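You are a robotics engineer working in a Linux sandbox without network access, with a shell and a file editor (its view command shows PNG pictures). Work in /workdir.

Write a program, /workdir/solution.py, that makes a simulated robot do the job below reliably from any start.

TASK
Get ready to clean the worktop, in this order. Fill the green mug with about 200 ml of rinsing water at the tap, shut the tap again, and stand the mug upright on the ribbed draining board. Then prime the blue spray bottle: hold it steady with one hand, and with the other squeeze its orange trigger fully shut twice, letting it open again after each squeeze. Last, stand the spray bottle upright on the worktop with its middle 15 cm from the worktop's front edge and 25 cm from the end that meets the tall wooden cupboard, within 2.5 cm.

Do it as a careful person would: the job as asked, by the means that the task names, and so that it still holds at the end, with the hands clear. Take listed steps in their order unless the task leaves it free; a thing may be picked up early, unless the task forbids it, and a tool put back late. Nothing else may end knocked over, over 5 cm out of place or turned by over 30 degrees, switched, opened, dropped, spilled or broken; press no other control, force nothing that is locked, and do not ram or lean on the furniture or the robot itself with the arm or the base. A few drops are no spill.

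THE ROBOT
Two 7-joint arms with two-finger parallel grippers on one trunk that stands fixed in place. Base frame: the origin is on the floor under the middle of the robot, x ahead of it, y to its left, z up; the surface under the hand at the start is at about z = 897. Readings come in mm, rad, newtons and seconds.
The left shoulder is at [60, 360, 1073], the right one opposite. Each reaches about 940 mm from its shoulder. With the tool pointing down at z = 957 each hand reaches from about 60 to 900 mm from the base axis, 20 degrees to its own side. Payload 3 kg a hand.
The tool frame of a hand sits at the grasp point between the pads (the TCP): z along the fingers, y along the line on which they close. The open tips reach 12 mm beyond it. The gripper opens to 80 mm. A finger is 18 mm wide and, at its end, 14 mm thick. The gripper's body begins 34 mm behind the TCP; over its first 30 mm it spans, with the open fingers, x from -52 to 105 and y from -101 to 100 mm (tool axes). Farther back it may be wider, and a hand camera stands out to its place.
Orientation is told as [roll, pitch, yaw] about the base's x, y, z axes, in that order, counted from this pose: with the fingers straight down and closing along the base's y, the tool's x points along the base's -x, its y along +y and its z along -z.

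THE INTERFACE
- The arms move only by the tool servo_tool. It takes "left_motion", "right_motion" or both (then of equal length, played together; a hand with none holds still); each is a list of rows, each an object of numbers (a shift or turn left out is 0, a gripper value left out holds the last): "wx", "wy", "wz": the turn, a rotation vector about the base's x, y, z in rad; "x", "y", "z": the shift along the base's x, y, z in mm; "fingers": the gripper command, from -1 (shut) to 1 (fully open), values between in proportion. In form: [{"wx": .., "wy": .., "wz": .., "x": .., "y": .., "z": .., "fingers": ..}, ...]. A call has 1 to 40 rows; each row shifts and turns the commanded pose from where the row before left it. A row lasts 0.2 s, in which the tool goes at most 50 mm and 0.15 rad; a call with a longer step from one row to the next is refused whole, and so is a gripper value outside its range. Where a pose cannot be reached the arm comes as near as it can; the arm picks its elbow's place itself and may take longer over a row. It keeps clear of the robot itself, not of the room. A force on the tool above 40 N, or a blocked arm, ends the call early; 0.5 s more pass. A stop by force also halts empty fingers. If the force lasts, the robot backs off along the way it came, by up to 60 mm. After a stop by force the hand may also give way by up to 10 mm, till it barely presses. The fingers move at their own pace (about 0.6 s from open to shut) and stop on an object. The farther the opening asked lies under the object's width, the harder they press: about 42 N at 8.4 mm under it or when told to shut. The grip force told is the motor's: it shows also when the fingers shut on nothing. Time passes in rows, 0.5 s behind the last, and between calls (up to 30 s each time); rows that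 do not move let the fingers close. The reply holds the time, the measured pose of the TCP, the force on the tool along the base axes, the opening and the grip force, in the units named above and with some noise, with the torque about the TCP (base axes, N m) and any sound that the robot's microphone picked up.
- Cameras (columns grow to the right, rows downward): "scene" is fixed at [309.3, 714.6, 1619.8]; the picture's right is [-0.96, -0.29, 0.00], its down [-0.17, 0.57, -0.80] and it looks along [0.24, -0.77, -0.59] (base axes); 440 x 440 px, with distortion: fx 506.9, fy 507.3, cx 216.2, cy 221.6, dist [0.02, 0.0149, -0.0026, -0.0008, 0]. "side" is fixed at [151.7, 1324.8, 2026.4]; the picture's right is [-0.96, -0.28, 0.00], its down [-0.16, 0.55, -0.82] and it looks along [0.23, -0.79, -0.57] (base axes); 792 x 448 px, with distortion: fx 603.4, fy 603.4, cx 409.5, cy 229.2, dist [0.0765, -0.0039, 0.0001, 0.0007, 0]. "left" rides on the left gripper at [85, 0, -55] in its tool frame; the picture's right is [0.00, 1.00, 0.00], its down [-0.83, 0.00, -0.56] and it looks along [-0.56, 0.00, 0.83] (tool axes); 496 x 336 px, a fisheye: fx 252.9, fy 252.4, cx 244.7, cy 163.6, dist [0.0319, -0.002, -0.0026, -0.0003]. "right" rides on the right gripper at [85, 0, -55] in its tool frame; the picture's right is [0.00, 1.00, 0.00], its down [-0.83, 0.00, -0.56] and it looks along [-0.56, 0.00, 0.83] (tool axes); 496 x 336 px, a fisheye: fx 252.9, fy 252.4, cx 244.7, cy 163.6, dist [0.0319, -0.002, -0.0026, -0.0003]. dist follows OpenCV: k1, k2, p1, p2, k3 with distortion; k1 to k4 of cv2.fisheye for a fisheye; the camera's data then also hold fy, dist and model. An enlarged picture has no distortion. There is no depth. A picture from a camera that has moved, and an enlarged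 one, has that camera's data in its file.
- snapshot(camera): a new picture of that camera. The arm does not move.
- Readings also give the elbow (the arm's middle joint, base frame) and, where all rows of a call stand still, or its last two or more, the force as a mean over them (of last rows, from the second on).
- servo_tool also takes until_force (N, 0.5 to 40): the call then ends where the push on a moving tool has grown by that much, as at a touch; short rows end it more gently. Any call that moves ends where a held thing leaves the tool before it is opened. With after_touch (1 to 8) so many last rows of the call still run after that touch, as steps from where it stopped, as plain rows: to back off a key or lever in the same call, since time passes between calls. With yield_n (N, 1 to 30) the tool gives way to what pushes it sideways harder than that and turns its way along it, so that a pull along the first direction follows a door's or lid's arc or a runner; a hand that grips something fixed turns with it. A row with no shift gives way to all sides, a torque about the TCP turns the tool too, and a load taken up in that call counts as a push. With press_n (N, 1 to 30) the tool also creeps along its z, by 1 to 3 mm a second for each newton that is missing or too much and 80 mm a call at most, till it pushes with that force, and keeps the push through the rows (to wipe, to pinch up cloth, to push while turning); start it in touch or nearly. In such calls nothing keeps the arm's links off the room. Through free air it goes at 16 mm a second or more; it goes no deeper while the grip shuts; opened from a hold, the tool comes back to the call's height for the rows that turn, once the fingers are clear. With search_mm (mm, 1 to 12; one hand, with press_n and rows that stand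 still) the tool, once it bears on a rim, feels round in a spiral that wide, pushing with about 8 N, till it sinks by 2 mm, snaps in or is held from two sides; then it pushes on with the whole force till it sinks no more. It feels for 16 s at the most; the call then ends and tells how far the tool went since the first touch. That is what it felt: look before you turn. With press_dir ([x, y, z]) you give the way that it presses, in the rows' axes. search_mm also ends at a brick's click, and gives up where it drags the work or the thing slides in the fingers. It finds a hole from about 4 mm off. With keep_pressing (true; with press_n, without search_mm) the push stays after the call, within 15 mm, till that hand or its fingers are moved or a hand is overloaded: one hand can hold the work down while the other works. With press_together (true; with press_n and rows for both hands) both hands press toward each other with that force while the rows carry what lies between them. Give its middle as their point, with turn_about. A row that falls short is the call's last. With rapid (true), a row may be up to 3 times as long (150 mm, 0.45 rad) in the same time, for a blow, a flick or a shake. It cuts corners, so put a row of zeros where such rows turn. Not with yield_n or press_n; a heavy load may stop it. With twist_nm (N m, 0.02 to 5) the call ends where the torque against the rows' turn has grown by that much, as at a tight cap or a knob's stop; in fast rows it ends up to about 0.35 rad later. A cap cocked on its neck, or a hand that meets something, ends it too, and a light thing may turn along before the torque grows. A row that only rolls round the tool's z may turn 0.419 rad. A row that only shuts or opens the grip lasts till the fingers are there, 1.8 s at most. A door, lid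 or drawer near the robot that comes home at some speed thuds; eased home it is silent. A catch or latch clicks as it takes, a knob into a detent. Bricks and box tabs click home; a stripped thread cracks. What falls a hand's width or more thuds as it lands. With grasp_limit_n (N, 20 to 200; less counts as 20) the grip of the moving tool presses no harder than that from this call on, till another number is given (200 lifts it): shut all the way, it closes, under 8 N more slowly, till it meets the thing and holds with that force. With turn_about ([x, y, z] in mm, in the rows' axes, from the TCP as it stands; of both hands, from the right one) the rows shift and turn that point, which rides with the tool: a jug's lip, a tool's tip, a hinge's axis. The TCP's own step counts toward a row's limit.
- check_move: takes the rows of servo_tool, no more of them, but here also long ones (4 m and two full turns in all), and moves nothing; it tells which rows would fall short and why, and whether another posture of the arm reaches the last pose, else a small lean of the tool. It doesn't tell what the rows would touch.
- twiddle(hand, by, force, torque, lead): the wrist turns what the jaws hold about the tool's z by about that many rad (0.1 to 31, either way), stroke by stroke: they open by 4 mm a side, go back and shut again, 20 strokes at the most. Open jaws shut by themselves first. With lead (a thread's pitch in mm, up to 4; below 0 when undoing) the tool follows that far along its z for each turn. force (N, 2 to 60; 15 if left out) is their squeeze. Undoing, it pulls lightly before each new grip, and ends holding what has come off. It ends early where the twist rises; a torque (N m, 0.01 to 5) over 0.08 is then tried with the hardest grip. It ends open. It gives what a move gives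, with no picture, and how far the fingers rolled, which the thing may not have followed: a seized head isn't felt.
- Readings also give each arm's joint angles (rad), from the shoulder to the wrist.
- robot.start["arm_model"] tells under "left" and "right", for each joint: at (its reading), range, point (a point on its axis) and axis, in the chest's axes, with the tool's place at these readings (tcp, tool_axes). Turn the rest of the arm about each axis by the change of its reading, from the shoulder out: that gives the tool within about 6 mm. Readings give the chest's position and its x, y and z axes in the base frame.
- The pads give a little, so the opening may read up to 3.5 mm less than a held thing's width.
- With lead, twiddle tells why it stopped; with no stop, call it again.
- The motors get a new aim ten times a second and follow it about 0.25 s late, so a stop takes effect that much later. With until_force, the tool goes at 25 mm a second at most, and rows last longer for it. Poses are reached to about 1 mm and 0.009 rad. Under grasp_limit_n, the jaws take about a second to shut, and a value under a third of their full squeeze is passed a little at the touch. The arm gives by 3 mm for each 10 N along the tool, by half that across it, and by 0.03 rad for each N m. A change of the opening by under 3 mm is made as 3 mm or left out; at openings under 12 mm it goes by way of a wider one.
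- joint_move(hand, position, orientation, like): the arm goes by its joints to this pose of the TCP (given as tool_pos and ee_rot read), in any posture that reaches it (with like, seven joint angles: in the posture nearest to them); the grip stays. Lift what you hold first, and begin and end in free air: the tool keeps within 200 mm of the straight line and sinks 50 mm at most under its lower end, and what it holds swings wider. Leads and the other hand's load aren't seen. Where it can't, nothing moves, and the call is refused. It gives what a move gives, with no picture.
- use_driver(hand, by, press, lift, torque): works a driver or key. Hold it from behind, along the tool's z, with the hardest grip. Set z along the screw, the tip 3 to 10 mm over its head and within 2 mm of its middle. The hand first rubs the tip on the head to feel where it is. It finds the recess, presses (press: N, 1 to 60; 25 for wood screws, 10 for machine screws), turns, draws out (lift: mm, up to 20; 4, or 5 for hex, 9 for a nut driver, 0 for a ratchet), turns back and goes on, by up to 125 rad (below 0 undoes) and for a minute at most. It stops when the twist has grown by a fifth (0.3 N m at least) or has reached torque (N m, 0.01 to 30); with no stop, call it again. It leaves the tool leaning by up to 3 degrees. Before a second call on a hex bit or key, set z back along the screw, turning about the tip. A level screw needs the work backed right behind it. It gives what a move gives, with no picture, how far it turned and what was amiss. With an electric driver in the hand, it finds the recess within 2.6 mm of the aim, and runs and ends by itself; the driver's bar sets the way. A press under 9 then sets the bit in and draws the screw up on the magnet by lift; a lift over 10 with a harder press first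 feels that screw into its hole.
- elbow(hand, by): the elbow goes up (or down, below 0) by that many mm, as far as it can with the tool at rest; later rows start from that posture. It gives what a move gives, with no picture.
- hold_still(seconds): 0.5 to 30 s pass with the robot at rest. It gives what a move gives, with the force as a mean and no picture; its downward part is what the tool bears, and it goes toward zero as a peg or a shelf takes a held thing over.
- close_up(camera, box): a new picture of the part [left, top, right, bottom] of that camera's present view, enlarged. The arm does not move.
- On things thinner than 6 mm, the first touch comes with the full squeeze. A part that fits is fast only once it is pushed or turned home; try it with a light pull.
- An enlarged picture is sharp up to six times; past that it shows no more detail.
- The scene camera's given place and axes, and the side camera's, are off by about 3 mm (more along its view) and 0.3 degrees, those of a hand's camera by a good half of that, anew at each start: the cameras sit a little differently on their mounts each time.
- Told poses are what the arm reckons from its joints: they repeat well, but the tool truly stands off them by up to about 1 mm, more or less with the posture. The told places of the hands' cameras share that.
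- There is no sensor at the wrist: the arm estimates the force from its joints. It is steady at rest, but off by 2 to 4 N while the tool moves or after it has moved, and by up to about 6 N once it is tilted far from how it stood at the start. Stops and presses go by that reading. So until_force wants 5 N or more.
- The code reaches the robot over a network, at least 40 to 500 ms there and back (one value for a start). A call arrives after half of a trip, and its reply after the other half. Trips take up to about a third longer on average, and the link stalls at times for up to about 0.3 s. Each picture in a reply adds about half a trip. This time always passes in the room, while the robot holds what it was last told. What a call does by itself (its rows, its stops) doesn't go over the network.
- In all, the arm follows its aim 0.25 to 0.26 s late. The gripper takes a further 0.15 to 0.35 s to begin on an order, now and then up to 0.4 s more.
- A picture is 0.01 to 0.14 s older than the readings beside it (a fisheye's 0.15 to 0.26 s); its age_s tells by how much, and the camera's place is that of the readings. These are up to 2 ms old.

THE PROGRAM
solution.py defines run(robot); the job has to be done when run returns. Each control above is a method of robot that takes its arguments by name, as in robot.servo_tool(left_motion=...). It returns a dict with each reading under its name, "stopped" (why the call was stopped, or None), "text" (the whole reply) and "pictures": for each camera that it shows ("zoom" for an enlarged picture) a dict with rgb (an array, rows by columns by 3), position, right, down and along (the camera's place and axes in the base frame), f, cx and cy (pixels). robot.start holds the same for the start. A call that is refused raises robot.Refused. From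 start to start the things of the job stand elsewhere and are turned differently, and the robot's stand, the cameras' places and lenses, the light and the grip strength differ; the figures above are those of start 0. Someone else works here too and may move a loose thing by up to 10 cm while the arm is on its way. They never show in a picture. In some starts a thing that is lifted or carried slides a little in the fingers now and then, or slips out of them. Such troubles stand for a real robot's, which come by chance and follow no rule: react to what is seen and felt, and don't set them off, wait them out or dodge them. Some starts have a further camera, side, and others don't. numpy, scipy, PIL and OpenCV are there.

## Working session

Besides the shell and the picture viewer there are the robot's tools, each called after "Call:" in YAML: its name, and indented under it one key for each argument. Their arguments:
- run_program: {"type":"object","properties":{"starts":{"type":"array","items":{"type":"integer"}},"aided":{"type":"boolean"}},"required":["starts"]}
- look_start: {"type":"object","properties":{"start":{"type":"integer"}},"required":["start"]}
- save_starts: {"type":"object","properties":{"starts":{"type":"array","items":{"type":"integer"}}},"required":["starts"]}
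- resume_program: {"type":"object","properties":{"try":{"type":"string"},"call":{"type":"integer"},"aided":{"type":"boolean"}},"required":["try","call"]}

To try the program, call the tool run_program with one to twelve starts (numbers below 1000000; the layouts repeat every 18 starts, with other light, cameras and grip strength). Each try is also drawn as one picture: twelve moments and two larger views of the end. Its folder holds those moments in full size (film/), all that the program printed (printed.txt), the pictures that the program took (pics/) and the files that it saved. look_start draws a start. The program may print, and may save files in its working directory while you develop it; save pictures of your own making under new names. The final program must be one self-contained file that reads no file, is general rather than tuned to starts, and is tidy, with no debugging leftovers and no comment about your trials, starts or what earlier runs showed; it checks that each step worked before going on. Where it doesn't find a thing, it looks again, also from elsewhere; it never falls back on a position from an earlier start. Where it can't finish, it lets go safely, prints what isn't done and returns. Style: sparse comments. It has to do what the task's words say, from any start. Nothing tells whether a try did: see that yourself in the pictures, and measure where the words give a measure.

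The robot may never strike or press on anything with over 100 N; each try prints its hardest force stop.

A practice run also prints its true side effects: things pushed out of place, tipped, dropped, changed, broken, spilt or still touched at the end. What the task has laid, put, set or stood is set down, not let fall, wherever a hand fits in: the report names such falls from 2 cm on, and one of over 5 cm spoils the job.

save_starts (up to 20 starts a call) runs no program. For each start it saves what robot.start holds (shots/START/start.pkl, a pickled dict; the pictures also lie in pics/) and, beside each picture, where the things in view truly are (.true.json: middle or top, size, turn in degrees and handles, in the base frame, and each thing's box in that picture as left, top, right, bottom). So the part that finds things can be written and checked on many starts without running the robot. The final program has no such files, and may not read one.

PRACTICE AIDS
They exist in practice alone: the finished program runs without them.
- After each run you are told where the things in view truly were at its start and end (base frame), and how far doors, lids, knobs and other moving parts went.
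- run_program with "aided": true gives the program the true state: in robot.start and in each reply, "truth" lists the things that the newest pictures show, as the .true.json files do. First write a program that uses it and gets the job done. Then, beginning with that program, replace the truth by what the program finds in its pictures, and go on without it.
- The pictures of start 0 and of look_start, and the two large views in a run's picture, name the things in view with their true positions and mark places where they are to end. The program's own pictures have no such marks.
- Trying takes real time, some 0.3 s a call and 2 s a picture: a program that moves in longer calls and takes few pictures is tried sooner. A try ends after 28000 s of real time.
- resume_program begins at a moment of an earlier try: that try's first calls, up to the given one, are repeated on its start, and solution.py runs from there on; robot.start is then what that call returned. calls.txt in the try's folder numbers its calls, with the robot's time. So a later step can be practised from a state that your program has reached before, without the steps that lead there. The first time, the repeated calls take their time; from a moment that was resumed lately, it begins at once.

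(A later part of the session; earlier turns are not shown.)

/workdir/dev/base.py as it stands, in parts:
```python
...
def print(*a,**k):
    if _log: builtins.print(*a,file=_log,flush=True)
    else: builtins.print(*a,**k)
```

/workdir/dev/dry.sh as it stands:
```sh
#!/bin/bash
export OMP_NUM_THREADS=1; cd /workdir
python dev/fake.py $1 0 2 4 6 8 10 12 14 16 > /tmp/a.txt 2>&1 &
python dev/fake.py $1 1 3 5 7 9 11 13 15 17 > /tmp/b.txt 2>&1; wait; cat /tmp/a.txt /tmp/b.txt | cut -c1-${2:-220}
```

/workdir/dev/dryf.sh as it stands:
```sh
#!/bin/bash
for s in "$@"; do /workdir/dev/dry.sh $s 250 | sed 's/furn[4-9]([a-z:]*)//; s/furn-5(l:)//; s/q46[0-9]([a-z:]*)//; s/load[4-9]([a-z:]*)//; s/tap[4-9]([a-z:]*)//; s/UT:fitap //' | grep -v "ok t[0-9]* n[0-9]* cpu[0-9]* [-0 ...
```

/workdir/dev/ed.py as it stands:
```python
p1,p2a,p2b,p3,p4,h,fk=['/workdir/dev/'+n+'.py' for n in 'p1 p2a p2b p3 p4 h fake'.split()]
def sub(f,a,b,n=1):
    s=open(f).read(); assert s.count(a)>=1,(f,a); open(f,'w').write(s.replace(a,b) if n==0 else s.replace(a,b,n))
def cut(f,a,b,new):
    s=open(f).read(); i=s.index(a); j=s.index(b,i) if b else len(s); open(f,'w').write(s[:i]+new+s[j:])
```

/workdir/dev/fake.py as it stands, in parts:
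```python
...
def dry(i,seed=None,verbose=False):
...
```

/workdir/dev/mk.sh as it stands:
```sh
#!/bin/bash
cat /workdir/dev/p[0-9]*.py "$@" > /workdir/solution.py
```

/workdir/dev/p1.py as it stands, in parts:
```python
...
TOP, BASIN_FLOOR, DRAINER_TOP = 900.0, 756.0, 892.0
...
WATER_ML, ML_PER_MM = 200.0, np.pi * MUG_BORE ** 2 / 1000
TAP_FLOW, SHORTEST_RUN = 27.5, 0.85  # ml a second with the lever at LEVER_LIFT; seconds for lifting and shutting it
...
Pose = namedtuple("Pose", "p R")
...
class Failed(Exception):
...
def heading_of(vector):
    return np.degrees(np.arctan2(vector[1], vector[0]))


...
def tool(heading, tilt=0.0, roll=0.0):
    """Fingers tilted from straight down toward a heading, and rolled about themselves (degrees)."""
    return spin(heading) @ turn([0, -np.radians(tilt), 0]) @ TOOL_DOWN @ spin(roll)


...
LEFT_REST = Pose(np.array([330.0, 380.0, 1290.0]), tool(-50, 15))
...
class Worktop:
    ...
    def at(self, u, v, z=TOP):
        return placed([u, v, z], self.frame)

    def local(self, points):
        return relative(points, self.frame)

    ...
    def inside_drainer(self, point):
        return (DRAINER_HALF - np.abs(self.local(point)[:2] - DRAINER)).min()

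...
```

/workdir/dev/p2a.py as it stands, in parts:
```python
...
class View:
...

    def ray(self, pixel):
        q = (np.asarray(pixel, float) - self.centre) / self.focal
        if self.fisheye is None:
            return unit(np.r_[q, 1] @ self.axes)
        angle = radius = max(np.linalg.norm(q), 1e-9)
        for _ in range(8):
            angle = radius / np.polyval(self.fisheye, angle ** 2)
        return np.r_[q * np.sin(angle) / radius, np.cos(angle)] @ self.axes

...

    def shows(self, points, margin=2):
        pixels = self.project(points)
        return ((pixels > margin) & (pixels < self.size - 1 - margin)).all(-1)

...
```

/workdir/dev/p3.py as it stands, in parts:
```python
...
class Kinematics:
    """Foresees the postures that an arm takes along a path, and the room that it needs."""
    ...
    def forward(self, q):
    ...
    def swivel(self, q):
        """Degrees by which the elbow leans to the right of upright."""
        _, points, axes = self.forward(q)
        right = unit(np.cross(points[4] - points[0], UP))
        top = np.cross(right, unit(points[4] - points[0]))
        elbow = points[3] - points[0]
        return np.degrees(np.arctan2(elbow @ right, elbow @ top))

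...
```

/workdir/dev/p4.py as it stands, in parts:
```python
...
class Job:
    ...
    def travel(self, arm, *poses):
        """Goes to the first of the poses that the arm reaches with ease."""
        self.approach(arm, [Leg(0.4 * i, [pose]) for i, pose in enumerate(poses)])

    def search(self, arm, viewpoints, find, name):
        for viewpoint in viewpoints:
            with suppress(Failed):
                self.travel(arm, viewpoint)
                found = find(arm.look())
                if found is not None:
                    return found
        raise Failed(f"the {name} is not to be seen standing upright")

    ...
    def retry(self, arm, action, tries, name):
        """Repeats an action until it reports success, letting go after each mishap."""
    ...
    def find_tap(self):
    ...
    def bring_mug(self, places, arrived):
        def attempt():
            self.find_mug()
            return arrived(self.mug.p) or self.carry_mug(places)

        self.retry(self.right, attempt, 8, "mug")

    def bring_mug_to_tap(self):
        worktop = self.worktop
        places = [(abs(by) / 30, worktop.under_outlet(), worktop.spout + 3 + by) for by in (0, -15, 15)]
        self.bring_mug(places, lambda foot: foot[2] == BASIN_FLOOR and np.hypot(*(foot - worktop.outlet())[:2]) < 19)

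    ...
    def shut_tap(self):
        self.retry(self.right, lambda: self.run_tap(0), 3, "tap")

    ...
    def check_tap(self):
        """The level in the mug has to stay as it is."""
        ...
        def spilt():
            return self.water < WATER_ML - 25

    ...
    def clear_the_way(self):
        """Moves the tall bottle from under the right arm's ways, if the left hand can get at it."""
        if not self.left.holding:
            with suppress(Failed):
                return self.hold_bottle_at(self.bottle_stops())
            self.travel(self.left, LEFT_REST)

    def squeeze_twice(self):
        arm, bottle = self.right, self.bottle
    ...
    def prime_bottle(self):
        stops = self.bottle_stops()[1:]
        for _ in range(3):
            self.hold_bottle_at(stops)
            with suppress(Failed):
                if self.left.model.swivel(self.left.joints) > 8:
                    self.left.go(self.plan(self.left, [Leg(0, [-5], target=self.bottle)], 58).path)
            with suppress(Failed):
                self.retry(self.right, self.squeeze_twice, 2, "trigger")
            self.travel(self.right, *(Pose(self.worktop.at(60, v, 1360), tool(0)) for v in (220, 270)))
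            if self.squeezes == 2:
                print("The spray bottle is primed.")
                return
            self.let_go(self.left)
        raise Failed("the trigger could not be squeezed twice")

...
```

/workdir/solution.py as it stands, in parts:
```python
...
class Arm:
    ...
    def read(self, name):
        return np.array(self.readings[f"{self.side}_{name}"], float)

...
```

```bash
cd /workdir; export OMP_NUM_THREADS=1; dev/mk.sh; cat > dev/lint.py <<'E'
import ast,re,collections
s=open('/workdir/solution.py').read(); t=ast.parse(s)
words=collections.Counter(re.findall(r'[A-Za-z_]\w*',s))
for n in ast.walk(t):
    if isinstance(n,(ast.FunctionDef,ast.ClassDef)) and words[n.name]<2: print('unused def',n.name)
    if isinstance(n,ast.Name) and isinstance(n.ctx,ast.Store) and words[n.id]<2: print('unused name',n.id)
    if isinstance(n,ast.alias) and words[n.asname or n.name]<2: print('unused import',n.name)
    if isinstance(n,ast.FunctionDef):
        st={x.id for x in ast.walk(n) if isinstance(x,ast.Name) and isinstance(x.ctx,ast.Store)}|{a.arg for a in n.args.args}
        ld={x.id for x in ast.walk(n) if isinstance(x,ast.Name) and isinstance(x.ctx,ast.Load)}
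        if st-ld-{'_','self'}: print('unused local',n.name,st-ld-{'_','self'})
for i,l in enumerate(s.split('\n'),1):
    if len(l)>120 or l!=l.rstrip(): print('long',i,len(l))
print(len(s.split('\n')),'lines;',[l.strip() for l in s.split('\n') if '#' in l and '-----' not in l])
E
python dev/lint.py; sed -n '/def carry_mug/,/def bottle_stops/p' solution.py
```

```text
unused def run
unused def on_level
unused local swivel {'axes'}
1344 lines; ['[[-30, -600, 0], [900, 0, 2400]],       # tall cupboard', '[[350, 815, 1500], [900, 1320, 1630]],  # cooker hood', '[[505, 0, 1465], [900, 2400, 2400]],    # wall cupboards', '[[770, 0, 0], [900, 2400, 1140]],       # things along the wall', '[[320, 900, 0], [900, 1500, 930]],      # hob', '[[420, 870, 0], [900, 1500, 1070]],     # saucepan', 'TAP_FLOW, SHORTEST_RUN = 27.5, 0.85  # ml a second with the lever at LEVER_LIFT; seconds for lifting and shutting it', '# A stretch of a plan: its path, the legs that may follow, the thing it may touch, and the balls that ride in the hand.', "# Points on the sink's front, right and back edges, the cupboard and the front edge; normals face the brighter side.", '# planning', '# looking', '# the mug', "# The foot stands level across a groove or squarely on a rib, but not on a rib's edge.", '# the bottle']
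    def carry_mug(self, places):
        arm, mug = self.right, self.mug
        try:
            heading, tilt = self.approach(arm, self.pinch_legs(28, lambda _: places), PINCH_OPENING).choice
        except Failed:
            legs = self.pinch_legs(6, self.handier_places) + self.pinch_legs(20, self.handier_places)
            heading, tilt = self.approach(arm, legs, PINCH_OPENING).choice
            places = []
        places = places + [(price + 20, *place) for price, *place in self.handier_places(heading)]
        arm.engaged = True
        arm.go(pinch_path(mug.p, heading, tilt)[1:2], 25)
        seen = self.mug_near(mug.p, 15)
        if seen is None or np.linalg.norm(seen.p - mug.p) > 9:
            raise Failed("it does not stand where it stood")
        self.mug = Pose(seen.p, mug.R)
        arm.feel_way(pinch_path(seen.p, heading, tilt)[-1])
        leg = self.plan(arm, self.mug_legs(heading, tilt, places), PINCH_OPENING)
        if not 2.0 < arm.grip(0) < 12:
            raise Failed("the fingers missed its wall")
        self.carry(arm, leg.path)
        goal, goal_heading = leg.choice
        self.mug = Pose(goal, spin(goal_heading - heading) @ mug.R)
        arm.grip(PINCH_OPENING)
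        arm.go(pinch_path(goal, goal_heading, tilt)[1::-1], 20)
        arm.engaged = False

    def bring_mug(self, places, arrived):
        def attempt():
            self.find_mug()
            return arrived(self.mug.p) or self.carry_mug(places)

        self.retry(self.right, attempt, 8, "mug")

    def bring_mug_to_tap(self):
        worktop = self.worktop
        places = [(abs(by) / 30, worktop.under_outlet(), worktop.spout + 3 + by) for by in (0, -15, 15)]
        self.bring_mug(places, lambda foot: foot[2] == BASIN_FLOOR and np.hypot(*(foot - worktop.outlet())[:2]) < 19)

    def run_tap(self, seconds):
        """Holds the lever lifted for so many seconds and presses it shut."""
        worktop, arm, legs = self.worktop, self.right, []
        for price, tilt in ((0, 52), (0.4, 60), (0.8, 68), (1.2, 76)):
            on = lever_pose(worktop, 0, tilt)
            close = Leg(0, [on, lever_pose(worktop, LEVER_LIFT, tilt)])
            legs.append(Leg(price, [shifted(on, -55 * on.R[:, 2])], [close], choice=tilt))
        leg = self.approach(arm, legs, 50.0)
        lever = partial(lever_pose, worktop, tilt=leg.choice)
        arm.engaged = True
        arm.feel_way(lever(0))
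        if abs(arm.grip(0) - LEVER_WIDTH) > 5:
            raise Failed("the fingers missed the lever")
        wait = []
        if seconds:
            self.tap_open = True
            if not arm.play(arm.rows_to(lever(LEVER_LIFT), [1, 1])) and arm.holding:
                wait = [{}] * round((seconds - SHORTEST_RUN) / 0.2)
        arm.play(wait + arm.rows_to(lever(-4), [1, 1]) + [{}] * 3)
        for degrees in (-4, -8, -12):
            if arm.pose.p[2] > arm.aim.p[2] + 3.5:
                break
            arm.move([lever(degrees)], 4)
        self.tap_open = not arm.holding
        arm.grip(50)
        arm.go([shifted(lever(0), -55 * arm.aim.R[:, 2])], 15)
        arm.engaged = False
        return not self.tap_open

    def shut_tap(self):
        self.retry(self.right, lambda: self.run_tap(0), 3, "tap")

    def fill_mug(self):
        flow, before, seconds = TAP_FLOW, np.inf, 0.0
        for _ in range(7):
            self.bring_mug_to_tap()
            if self.water > WATER_ML - 14:
                return
            if self.water > before + 60:
                flow = (TAP_FLOW + (self.water - before) / seconds) / 2
            before, seconds = self.water, np.clip(min(WATER_ML - self.water, 150) / flow, SHORTEST_RUN, 6)
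            self.clear_the_way()
            self.retry(self.right, lambda: self.run_tap(0 if self.tap_open else seconds), 4, "tap")
        raise Failed("the mug does not fill")

    def check_tap(self):
        """The level in the mug has to stay as it is."""
        for _ in range(3):
            before = self.water
            self.right.rest(6)
            self.bring_mug_to_tap()
            if self.water < before + 4:
                return
            self.shut_tap()
            self.bring_mug_to_tap()
        raise Failed("the tap keeps running")

    def stand_mug_on_drainer(self):
        worktop = self.worktop
        # The foot stands level across a groove or squarely on a rib, but not on a rib's edge.
        places = [(price + short / 40 + abs(heading - 40) / 60, worktop.at(u, DRAINER[1] - short, DRAINER_TOP),
                   worktop.yaw + heading) for price, u in ((0, GROOVE), (1.5, GROOVE - RIB_PITCH / 2))
                  for short in (10, 35, 60) for heading in (40, 25, 55)]

        def spilt():
            return self.water < WATER_ML - 25

        for _ in range(3):
            self.bring_mug(places, lambda foot: worktop.inside_drainer(foot) > 42 and self.mug_lean < 4
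                           or foot[2] == BASIN_FLOOR and spilt())
            if not spilt():
                break
            self.fill_mug()
            self.check_tap()
        else:
            raise Failed("the mug keeps losing its water")
        print(f"The mug stands on the draining board with {self.water:.0f} ml of water.")
        if self.water > WATER_ML + 30:
            print("Not done: that is more than about 200 ml.")
        self.travel(self.right, Pose(worktop.at(130, 300, 1300), tool(0, 10)))

    # the bottle

    def bottle_stops(self):
```

```bash
cd /workdir; export OMP_NUM_THREADS=1; grep -n "\.ray(\|on_level" dev/p*.py; python - <<'E'
import sys; sys.path.insert(0,'/workdir/dev')
from ed import *
cut(p2a,'    def ray(self, pixel):','    def shows(','')
sub(p3,'''        _, points, axes = self.forward(q)
        right =''','''        points = self.forward(q)[1]
        right =''')
cut(p4,'    def fill_mug(self):','    def check_tap(self):','''    def pour(self, seconds):
        """Runs the tap once only, since a try that goes wrong may still have let water in."""
        try:
            self.retry(self.right, partial(self.run_tap, seconds), 1, "tap")
        except Failed:
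            if self.tap_open:
                self.shut_tap()
            self.find_tap()

    def fill_mug(self):
        flow = TAP_FLOW
        self.bring_mug_to_tap()
        for _ in range(7):
            if self.water > WATER_ML - 14:
                return
            before, seconds = self.water, max(min(WATER_ML - self.water, 150) / flow, SHORTEST_RUN)
            self.clear_the_way()
            self.pour(seconds)
            self.bring_mug_to_tap()
            flow = max(TAP_FLOW, (self.water - before) / seconds)
        raise Failed("the mug does not fill")

''')
cut(p4,'''        def spilt():''','''        print(f"The mug stands''','''        def spilt():
            return self.water < WATER_ML - 25

        def settled(foot):
            on_drainer = worktop.inside_drainer(foot) > 42 and self.mug_lean < 4
            return on_drainer or (foot[2] == BASIN_FLOOR and spilt())

        for _ in range(3):
            self.bring_mug(places, settled)
            if not spilt():
                break
            self.fill_mug()
            self.check_tap()
        else:
            raise Failed("the mug keeps losing its water")
''')
sub(p4,'''    def search(self, arm''','''    def park(self, arm, *poses):
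        with suppress(Failed):
            self.travel(arm, *poses)

    def search(self, arm''')
sub(p4,'''        self.travel(self.right, Pose(worktop.at(130, 300, 1300), tool(0, 10)))''','''        self.park(self.right, Pose(worktop.at(130, 300, 1300), tool(0, 10)))''')
sub(p4,'''            self.travel(self.left, LEFT_REST)

    def squeeze''','''            self.park(self.left, LEFT_REST)

    def squeeze''')
sub(p4,'''            self.travel(self.right, *(Pose(self.worktop.at(60''','''            self.park(self.right, *(Pose(self.worktop.at(60''')
sub(p4,'''        with suppress(Failed):
            self.travel(self.left, LEFT_REST)
''','''        self.park(self.left, LEFT_REST)
''')
E
dev/mk.sh; python dev/lint.py | head -3; dev/dryf.sh 0 4; SHIFT="50,0" dev/dryf.sh 0
```

```text
dev/p2a.py:41:    def on_level(self, pixel, z):
dev/p2a.py:42:        ray = self.ray(pixel)
unused def run
1346 lines; ['[[-30, -600, 0], [900, 0, 2400]],       # tall cupboard', '[[350, 815, 1500], [900, 1320, 1630]],  # cooker hood', '[[505, 0, 1465], [900, 2400, 2400]],    # wall cupboards', '[[770, 0, 0], [900, 2400, 1140]],       # things along the wall', '[[320, 900, 0], [900, 1500, 930]],      # hob', '[[420, 870, 0], [900, 1500, 1070]],     # saucepan', 'TAP_FLOW, SHORTEST_RUN = 27.5, 0.85  # ml a second with the lever at LEVER_LIFT; seconds for lifting and shutting it', '# A stretch of a plan: its path, the legs that may follow, the thing it may touch, and the balls that ride in the hand.', "# Points on the sink's front, right and back edges, the cupboard and the front edge; normals face the brighter side.", '# planning', '# looking', '# the mug', "# The foot stands level across a groove or squarely on a rib, but not on a rib's edge.", '# the bottle']
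7 0 ok t247 n121 cpu23 115 >25 msw-25 10 >25 UT: |pl10 [494. 640.]  
10 4 Trouble with the spray bottle: it sits askew in the fingers. t229 n111 cpu6 115 >40 40 >40 |pl4 [494. 665.] 
12 4 ok t215 n104 cpu6 85 >40 25 >40 |pl5 [494. 665.] room5(r:camug)
3 4 Trouble with the spray bottle: it sits askew in the fingers. t272 n132 cpu16 130 >40 25 >25 bsw25 |pl5 [494. 665.]  room11(l:fibot) 
5 4 Trouble with the spray bottle: it sits askew in the fingers. t258 n126 cpu7 55 >40 40 >40 |pl3 [494. 640.] 
15 4 ok t207 n100 cpu3 130 >40 40 >40 |pl1 [494. 640.] furn10(r:camug)
Still running in the background as job /tmp/bash_jobs.1000/3a57025cd05f (pid 4866).
```

```bash
sleep 45; cat /tmp/a.txt /tmp/b.txt | cut -c1-260; ps aux | grep fake.py | head -4
```

```text
0 0 ok t205 n96 cpu3 55 >40 40 >40 |pl2 [494. 665.] 
2 0 ok t205 n97 cpu5 55 >40 40 >40 |pl3 [494. 615.] 
4 0 ok t202 n96 cpu4 40 >40 40 >40 |pl3 [494. 615.] 
6 0 ok t201 n96 cpu11 55 >40 40 >40 |pl6 [462. 615.] q464(r:rutap)
1 0 ok t198 n96 cpu9 55 >40 25 >25 |pl6 [462. 640.] furn5(r:fitap) q463(r:rutap)
3 0 ok t200 n96 cpu10 70 >40 40 >40 |pl6 [462. 615.] furn8(r:fitap) q464(r:rutap)
5 0 ok t236 n115 cpu12 -20 >40 msw-25 40 >40 |pl8 [462. 615.] furn10(r:fitap) load7(r:camug)
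7 0 ok t202 n98 cpu14 UT:fitap 115 >40 25 >25 |pl6 [462. 640.] furn8(r:camug) q463(r:rutap)
9 0 ok t198 n97 cpu9 55 >40 25 >25 |pl6 [462. 640.] furn8(r:fitap) q463(r:rutap)
11 0 ok t200 n97 cpu10 85 >40 40 >40 |pl6 [462. 615.] q466(r:rutap)
13 0 ok t201 n96 cpu4 55 >40 25 >25 |pl2 [494. 640.] load8(r:camug)
15 0 ok t238 n116 cpu11 130 >40 msw-25 55 >40 |pl6 [462. 615.] q466(r:rutap)
17 0 ok t205 n95 cpu17 40 >40 25 >25 |pl13 [462. 615.] furn7(r:rutap) q463(r:rutap)
agent     4914  0.0  0.0   4320  2636 ?        S    09:00   0:00 grep fake.py
```

```bash
kill -- -$(cat /tmp/bash_jobs.1000/3a57025cd05f/pid); cd /workdir; export OMP_NUM_THREADS=1; cat > /tmp/pl.py <<'E'
import sys; sys.path.insert(0,'/workdir/dev')
import fake; from fake import *
n=[0]; f=Kinematics.follow
def fo(s,q,p): n[0]+=1; return f(s,q,p)
Kinematics.follow=fo
pl=Job.plan
def p2(s,arm,legs,o):
    n[0]=0; t=time.time()
    try: r=pl(s,arm,legs,o); return r
    except Failed: r=None; raise
    finally:
        if n[0]>150: print('plan',len(legs),'follows',n[0],'s',round(time.time()-t),'mug',s.worktop.local(s.mug.p),round(heading_of(s.mug.R[:,0])),r and r.choice,flush=True)
Job.plan=p2
for i in sys.argv[2:]: dry(int(i),int(sys.argv[1]))
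E
(SHIFT="50,0" timeout 500 python /tmp/pl.py 0 8 > /tmp/a.txt 2>&1 &) ; timeout 500 python /tmp/pl.py 2 10 > /tmp/b.txt 2>&1;  SHIFT="50,0" timeout 400 python /tmp/pl.py 0 10 12 14 16 >> /tmp/b.txt 2>&1; cat /tmp/a.txt /tmp/b.txt | cut -c1-250
```

```text
plan 405 follows 3085 s 56 mug [500.5 319.8 756. ] 58 None
plan 810 follows 890 s 12 mug [500.5 319.8 756. ] 58 None
plan 405 follows 2435 s 54 mug [500.5 319.8 756. ] 59 (np.float64(84.9), 28)
10 2 ok t218 n103 cpu57 130 >40 85 >25 msw-25 |pl54 [494. 640.] tap5(r:camug) load4(r:camug)
10 0 ok t204 n96 cpu4 70 >40 40 >40 |pl2 [494. 615.] 
12 0 ok t201 n96 cpu5 40 >40 25 >25 |pl2 [494. 640.] room15(r:camug)
14 0 Trouble with the tap: the right arm has no clear way. Trouble with the tap: the right arm has no clear way. Trouble with the tap: the right arm has no clear way. Trouble with the tap: the right arm has no clear way. Trouble with the tap: the rig
plan 405 follows 408 s 6 mug [500.5 319.8 756. ] -126 (np.float64(39.9), 28)
16 0 ok t196 n96 cpu9 55 >40 40 >40 |pl6 [462. 615.] furn7(r:fitap) q466(r:rutap)
```

```bash
cd /workdir; export OMP_NUM_THREADS=1; cat /tmp/a.txt | cut -c1-200; (SHIFT="50,0" WHY=1 timeout 300 python dev/fake.py 0 14 2>&1 | cut -c1-220 > /tmp/b.txt &); SHIFT="50,0" WHY=1 timeout 500 python dev/fake.py 0 8v 2>&1 | grep -v " l \[" | tail -42 | cut -c1-200; cat /tmp/b.txt
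```

```text
plan 405 follows 3085 s 56 mug [500.5 319.8 756. ] 58 None
plan 810 follows 890 s 12 mug [500.5 319.8 756. ] 58 None
    fimug r [ 529.6 -195.8 1243.4] [0.1 0.  0.2 1.6 0.1 1.9 0.3] 0
    fitap r [ 819.4 -100.1 1180.3] [ 0.1  0.7  0.3  1.   0.   1.2 -0.5] 10
    fitap r [ 790.1  -49.1 1180.3] [ 0.4  0.6  0.1  1.1 -0.1  1.   0.2] 3
    fimug r [ 529.6 -195.8 1243.4] [0.2 0.  0.1 1.6 0.1 1.9 0.3] 0
    camug r [ 502.6 -295.9 1086. ] [ 0.3 -0.5 -0.2  2.7  0.3  0.6 -0.8] 8
    camug r [ 525.3 -231.4 1020. ] [ 0.5 -0.3 -0.2  2.7  0.4  0.3 -0.8] 4
    camug r [ 533.9 -224.2  981. ] [ 0.6 -0.1 -0.3  2.6  0.6  0.2 -1. ] 2
    camug r [ 533.9 -224.2  981. ] [ 0.6 -0.1 -0.3  2.6  0.6  0.2 -1. ] 2
    camug r [ 790.8 -248.9  852. ] [ 0.3  0.7 -0.2  1.7  0.8  0.3 -0.9] -6
    camug r [ 815.9 -163.4  852. ] [ 0.5  0.9 -0.2  1.5  0.7  0.3 -0.7] -11
    camug r [ 815.9 -163.4  846. ] [ 0.5  0.9 -0.2  1.5  0.7  0.3 -0.7] -11
    camug r [ 815.9 -163.4  837. ] [ 0.5  0.9 -0.2  1.5  0.7  0.3 -0.7] -10
    camug r [ 767.1 -224.6  942. ] [ 0.5  0.5 -0.3  1.8  0.7  0.4 -0.8] -9
    fimug r [ 698.4 -147.9 1077.6] [ 0.9  0.3 -0.6  1.7  0.2  1.   0. ] -12
    rutap r [ 848.8    2.6 1081.7] [ 0.9  0.9 -0.7  1.3  0.2  0.3  0.4] -29
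    rutap r [ 892.     6.4 1047.8] [ 0.8  1.1 -0.6  1.   0.3  0.4  0.4] -32
    rutap r [ 892.     6.4 1047.8] [ 0.8  1.1 -0.6  1.   0.3  0.4  0.4] -32
    rutap r [ 896.8    6.8 1059.7] [ 0.7  1.2 -0.6  0.7  0.3  0.7  0.4] -30
    rutap r [ 890.2    6.2 1041.7] [ 0.8  1.1 -0.7  1.   0.3  0.3  0.4] -33
    rutap r [ 890.2    6.2 1041.7] [ 0.8  1.1 -0.7  1.   0.3  0.3  0.4] -33
    rutap r [ 846.5    2.4 1078.6] [ 0.9  0.9 -0.7  1.3  0.2  0.3  0.4] -29
    fimug r [ 698.4 -147.9 1077.6] [ 0.9  0.3 -0.6  1.7  0.2  0.9  0. ] -11
    rutap r [ 848.8    2.6 1081.7] [ 0.9  0.9 -0.7  1.3  0.2  0.3  0.4] -29
    rutap r [ 892.     6.4 1047.8] [ 0.8  1.1 -0.6  1.   0.2  0.4  0.4] -31
    rutap r [ 892.     6.4 1047.8] [ 0.8  1.1 -0.6  1.   0.2  0.4  0.4] -31
    rutap r [ 896.8    6.8 1059.7] [ 0.6  1.2 -0.6  0.7  0.3  0.7  0.4] -29
    rutap r [ 890.2    6.2 1041.7] [ 0.8  1.1 -0.7  1.   0.2  0.3  0.4] -33
    rutap r [ 890.2    6.2 1041.7] [ 0.8  1.1 -0.7  1.   0.2  0.3  0.4] -33
    rutap r [ 846.5    2.4 1078.6] [ 0.9  0.9 -0.7  1.3  0.2  0.3  0.4] -29
    fimug r [ 698.4 -147.9 1077.6] [ 0.9  0.3 -0.6  1.7  0.2  0.9  0. ] -11
    fimug r [ 698.4 -147.9 1077.6] [ 0.9  0.3 -0.6  1.7  0.2  0.9  0. ] -11
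    fimug r [ 698.4 -147.9 1077.6] [ 0.9  0.3 -0.6  1.7  0.2  0.9  0. ] -11
camug right q [ 0.9  0.3 -0.6  1.7  0.2  0.9  0. ] p [ 698.4 -147.9 1077.6] mug [ 800.5 -130.2  756. ] 58 bot [470. 360. 900.] -90 W [ 300. -450.    0.]
    3914 (2, None, 'stretch', -2)
    624 (2, 'load')
    466 (2, None, 'reach', -2)
    136 (2, 'furn b12 at [ 2. -4. 13.]')
    92 (2, 'furn b12 at [ 3. -4. 13.]')
    66 (1, 'furn b43 at [ 7. -1.  9.]')
    44 (0, None, 'stretch', -2)
    42 (0, 'furn b12 at [ 3. -4. 13.]')
    32 (0, None, 'reach', -2)
rutap right q [ 1.1  0.7 -1.   1.5  0.6  1.1 -0.2] p [ 747.5 -147.6 1078. ] mug [ 850.5 -130.2  756. ] 58 bot [470. 360. 900.] -90 W [ 350. -450.    0.]
    35 (1, None, 'stretch', -2)
    28 (0, None, 'stretch', -4)
    18 (0, None, 'stretch', -3)
    11 (0, 'furn b0 at [ 5. -4. 15.]')
    7 (0, 'furn b46 at [ 6. -4. 14.]')
    4 (0, 'furn b12 at [ 3. -4. 13.]')
    3 (0, None, 'stretch', -2)
    2 (0, None, 'reach', -2)
```

```bash
cd /workdir; export OMP_NUM_THREADS=1; cat > dev/many.py <<'E'
import sys,signal; sys.path.insert(0,'/workdir/dev')
import fake; from fake import *
class TO(BaseException): pass
def h(*a): raise TO()
signal.signal(signal.SIGALRM,h)
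last=[None]; pl=Job.plan
def p2(s,arm,legs,o): last[0]=s; return pl(s,arm,legs,o)
Job.plan=p2
for seed in range(int(sys.argv[2]),int(sys.argv[3])):
    signal.alarm(int(os.environ.get('TL',70)))
    try: dry(int(sys.argv[1]),seed)
    except TO:
        s=last[0]; print(sys.argv[1],seed,'TIMEOUT mug',s.worktop.local(s.mug.p),round(heading_of(s.mug.R[:,0])),'water',round(s.water),flush=True)
E
(timeout 560 python dev/many.py 14 5 30 > /tmp/a.txt 2>&1 &); timeout 560 python dev/many.py 17 5 30 > /tmp/b.txt 2>&1; sleep 5; cat /tmp/a.txt /tmp/b.txt | sed 's/Trouble with the spray bottle: it sits askew in the fingers./askew/; s/q46[0-9]([a-z:]*)//; s/furn[4-9]([a-z:]*)//' | cut -c1-140
```

```text
14 5 ok t197 n96 cpu14 70 >40 40 >40 |pl9 [462. 615.]  
14 6 ok t199 n97 cpu14 70 >40 40 >40 |pl10 [462. 615.]  
14 7 TIMEOUT mug [500.5 319.8 756. ] 60 water 198
14 8 ok t196 n96 cpu17 55 >40 40 >40 |pl13 [462. 615.] 
14 9 ok t197 n96 cpu18 40 >40 25 >25 |pl13 [462. 640.] 
14 10 ok t203 n96 cpu14 130 >40 40 >40 |pl8 [462. 615.]  
14 11 ok t201 n96 cpu14 70 >40 40 >40 |pl9 [462. 615.]  
14 12 ok t197 n96 cpu11 85 >40 40 >40 |pl7 [462. 615.]  
 86 mug [500.5 319.8 756. ] 58 None
plan 810 follows 890 s 22 mug [500.5 319.8 756. ] 58 None
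17 5 ok t205 n96 cpu10 70 >25 25 >25 |pl7 [494. 640.] load8(r:camug)
17 6 ok t199 n95 cpu4 40 >40 25 >25 |pl1 [494. 640.] 
17 7 ok t210 n101 cpu9 55 >40 25 >25 |pl6 [494. 640.] mast9(l:plbot) load5(r:camug)
17 8 ok t205 n97 cpu7 40 >40 25 >25 |pl4 [494. 640.] 
17 9 ok t205 n97 cpu7 40 >40 25 >25 |pl4 [494. 640.] 
17 10 ok t198 n95 cpu3 10 >40 25 >25 |pl0 [494. 640.] 
17 11 ok t199 n95 cpu16 40 >25 10 >40 |pl11 [494. 615.] tap9(r:camug) load1(r:camug)
17 12 ok t209 n101 cpu9 55 >25 25 >25 |pl5 [494. 640.] mast7(l:plbot) load5(r:camug)
17 13 ok t206 n95 cpu3 115 >25 25 >25 |pl1 [494. 640.] 
17 14 ok t201 n95 cpu6 40 >40 25 >25 |pl2 [494. 640.] 
17 15 ok t203 n96 cpu6 55 >25 25 >25 |pl2 [494. 640.] load9(r:camug)
17 16 ok t205 n97 cpu8 70 >40 40 >25 |pl5 [494. 640.] 
17 17 ok t215 n105 cpu11 40 >40 25 >25 |pl7 [494. 640.] 
17 18 ok t199 n95 cpu3 40 >40 25 >25 |pl0 [494. 640.] mast7(l:cabot)
17 19 ok t205 n97 cpu8 40 >40 25 >25 |pl4 [494. 640.] 
17 20 ok t204 n96 cpu6 100 >40 40 >40 |pl2 [494. 615.] 
17 21 ok t201 n95 cpu5 40 >40 25 >25 |pl2 [494. 640.] 
17 22 ok t205 n97 cpu11 25 >40 25 >25 |pl5 [494. 640.] room15(r:camug)
17 23 ok t247 n119 cpu10 -20 >40 msw-25 25 >25 |pl6 [494. 640.] q470(r:camug)
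17 24 ok t202 n95 cpu6 10 >40 25 >25 |pl2 [494. 640.] furn1(r:camug)
17 25 ok t205 n97 cpu8 40 >40 40 >25 |pl5 [494. 640.] 
17 26 ok t202 n95 cpu4 145 >40 40 >40 |pl2 [494. 615.] 
17 27 ok t211 n101 cpu6 40 >40 25 >25 |pl4 [494. 640.] mast8(l:plbot)
17 28 ok t214 n104 cpu6 40 >40 25 >25 |pl4 [494. 640.] 
17 29 ok t201 n95 cpu3 25 >40 25 >25 |pl1 [494. 640.] 
```

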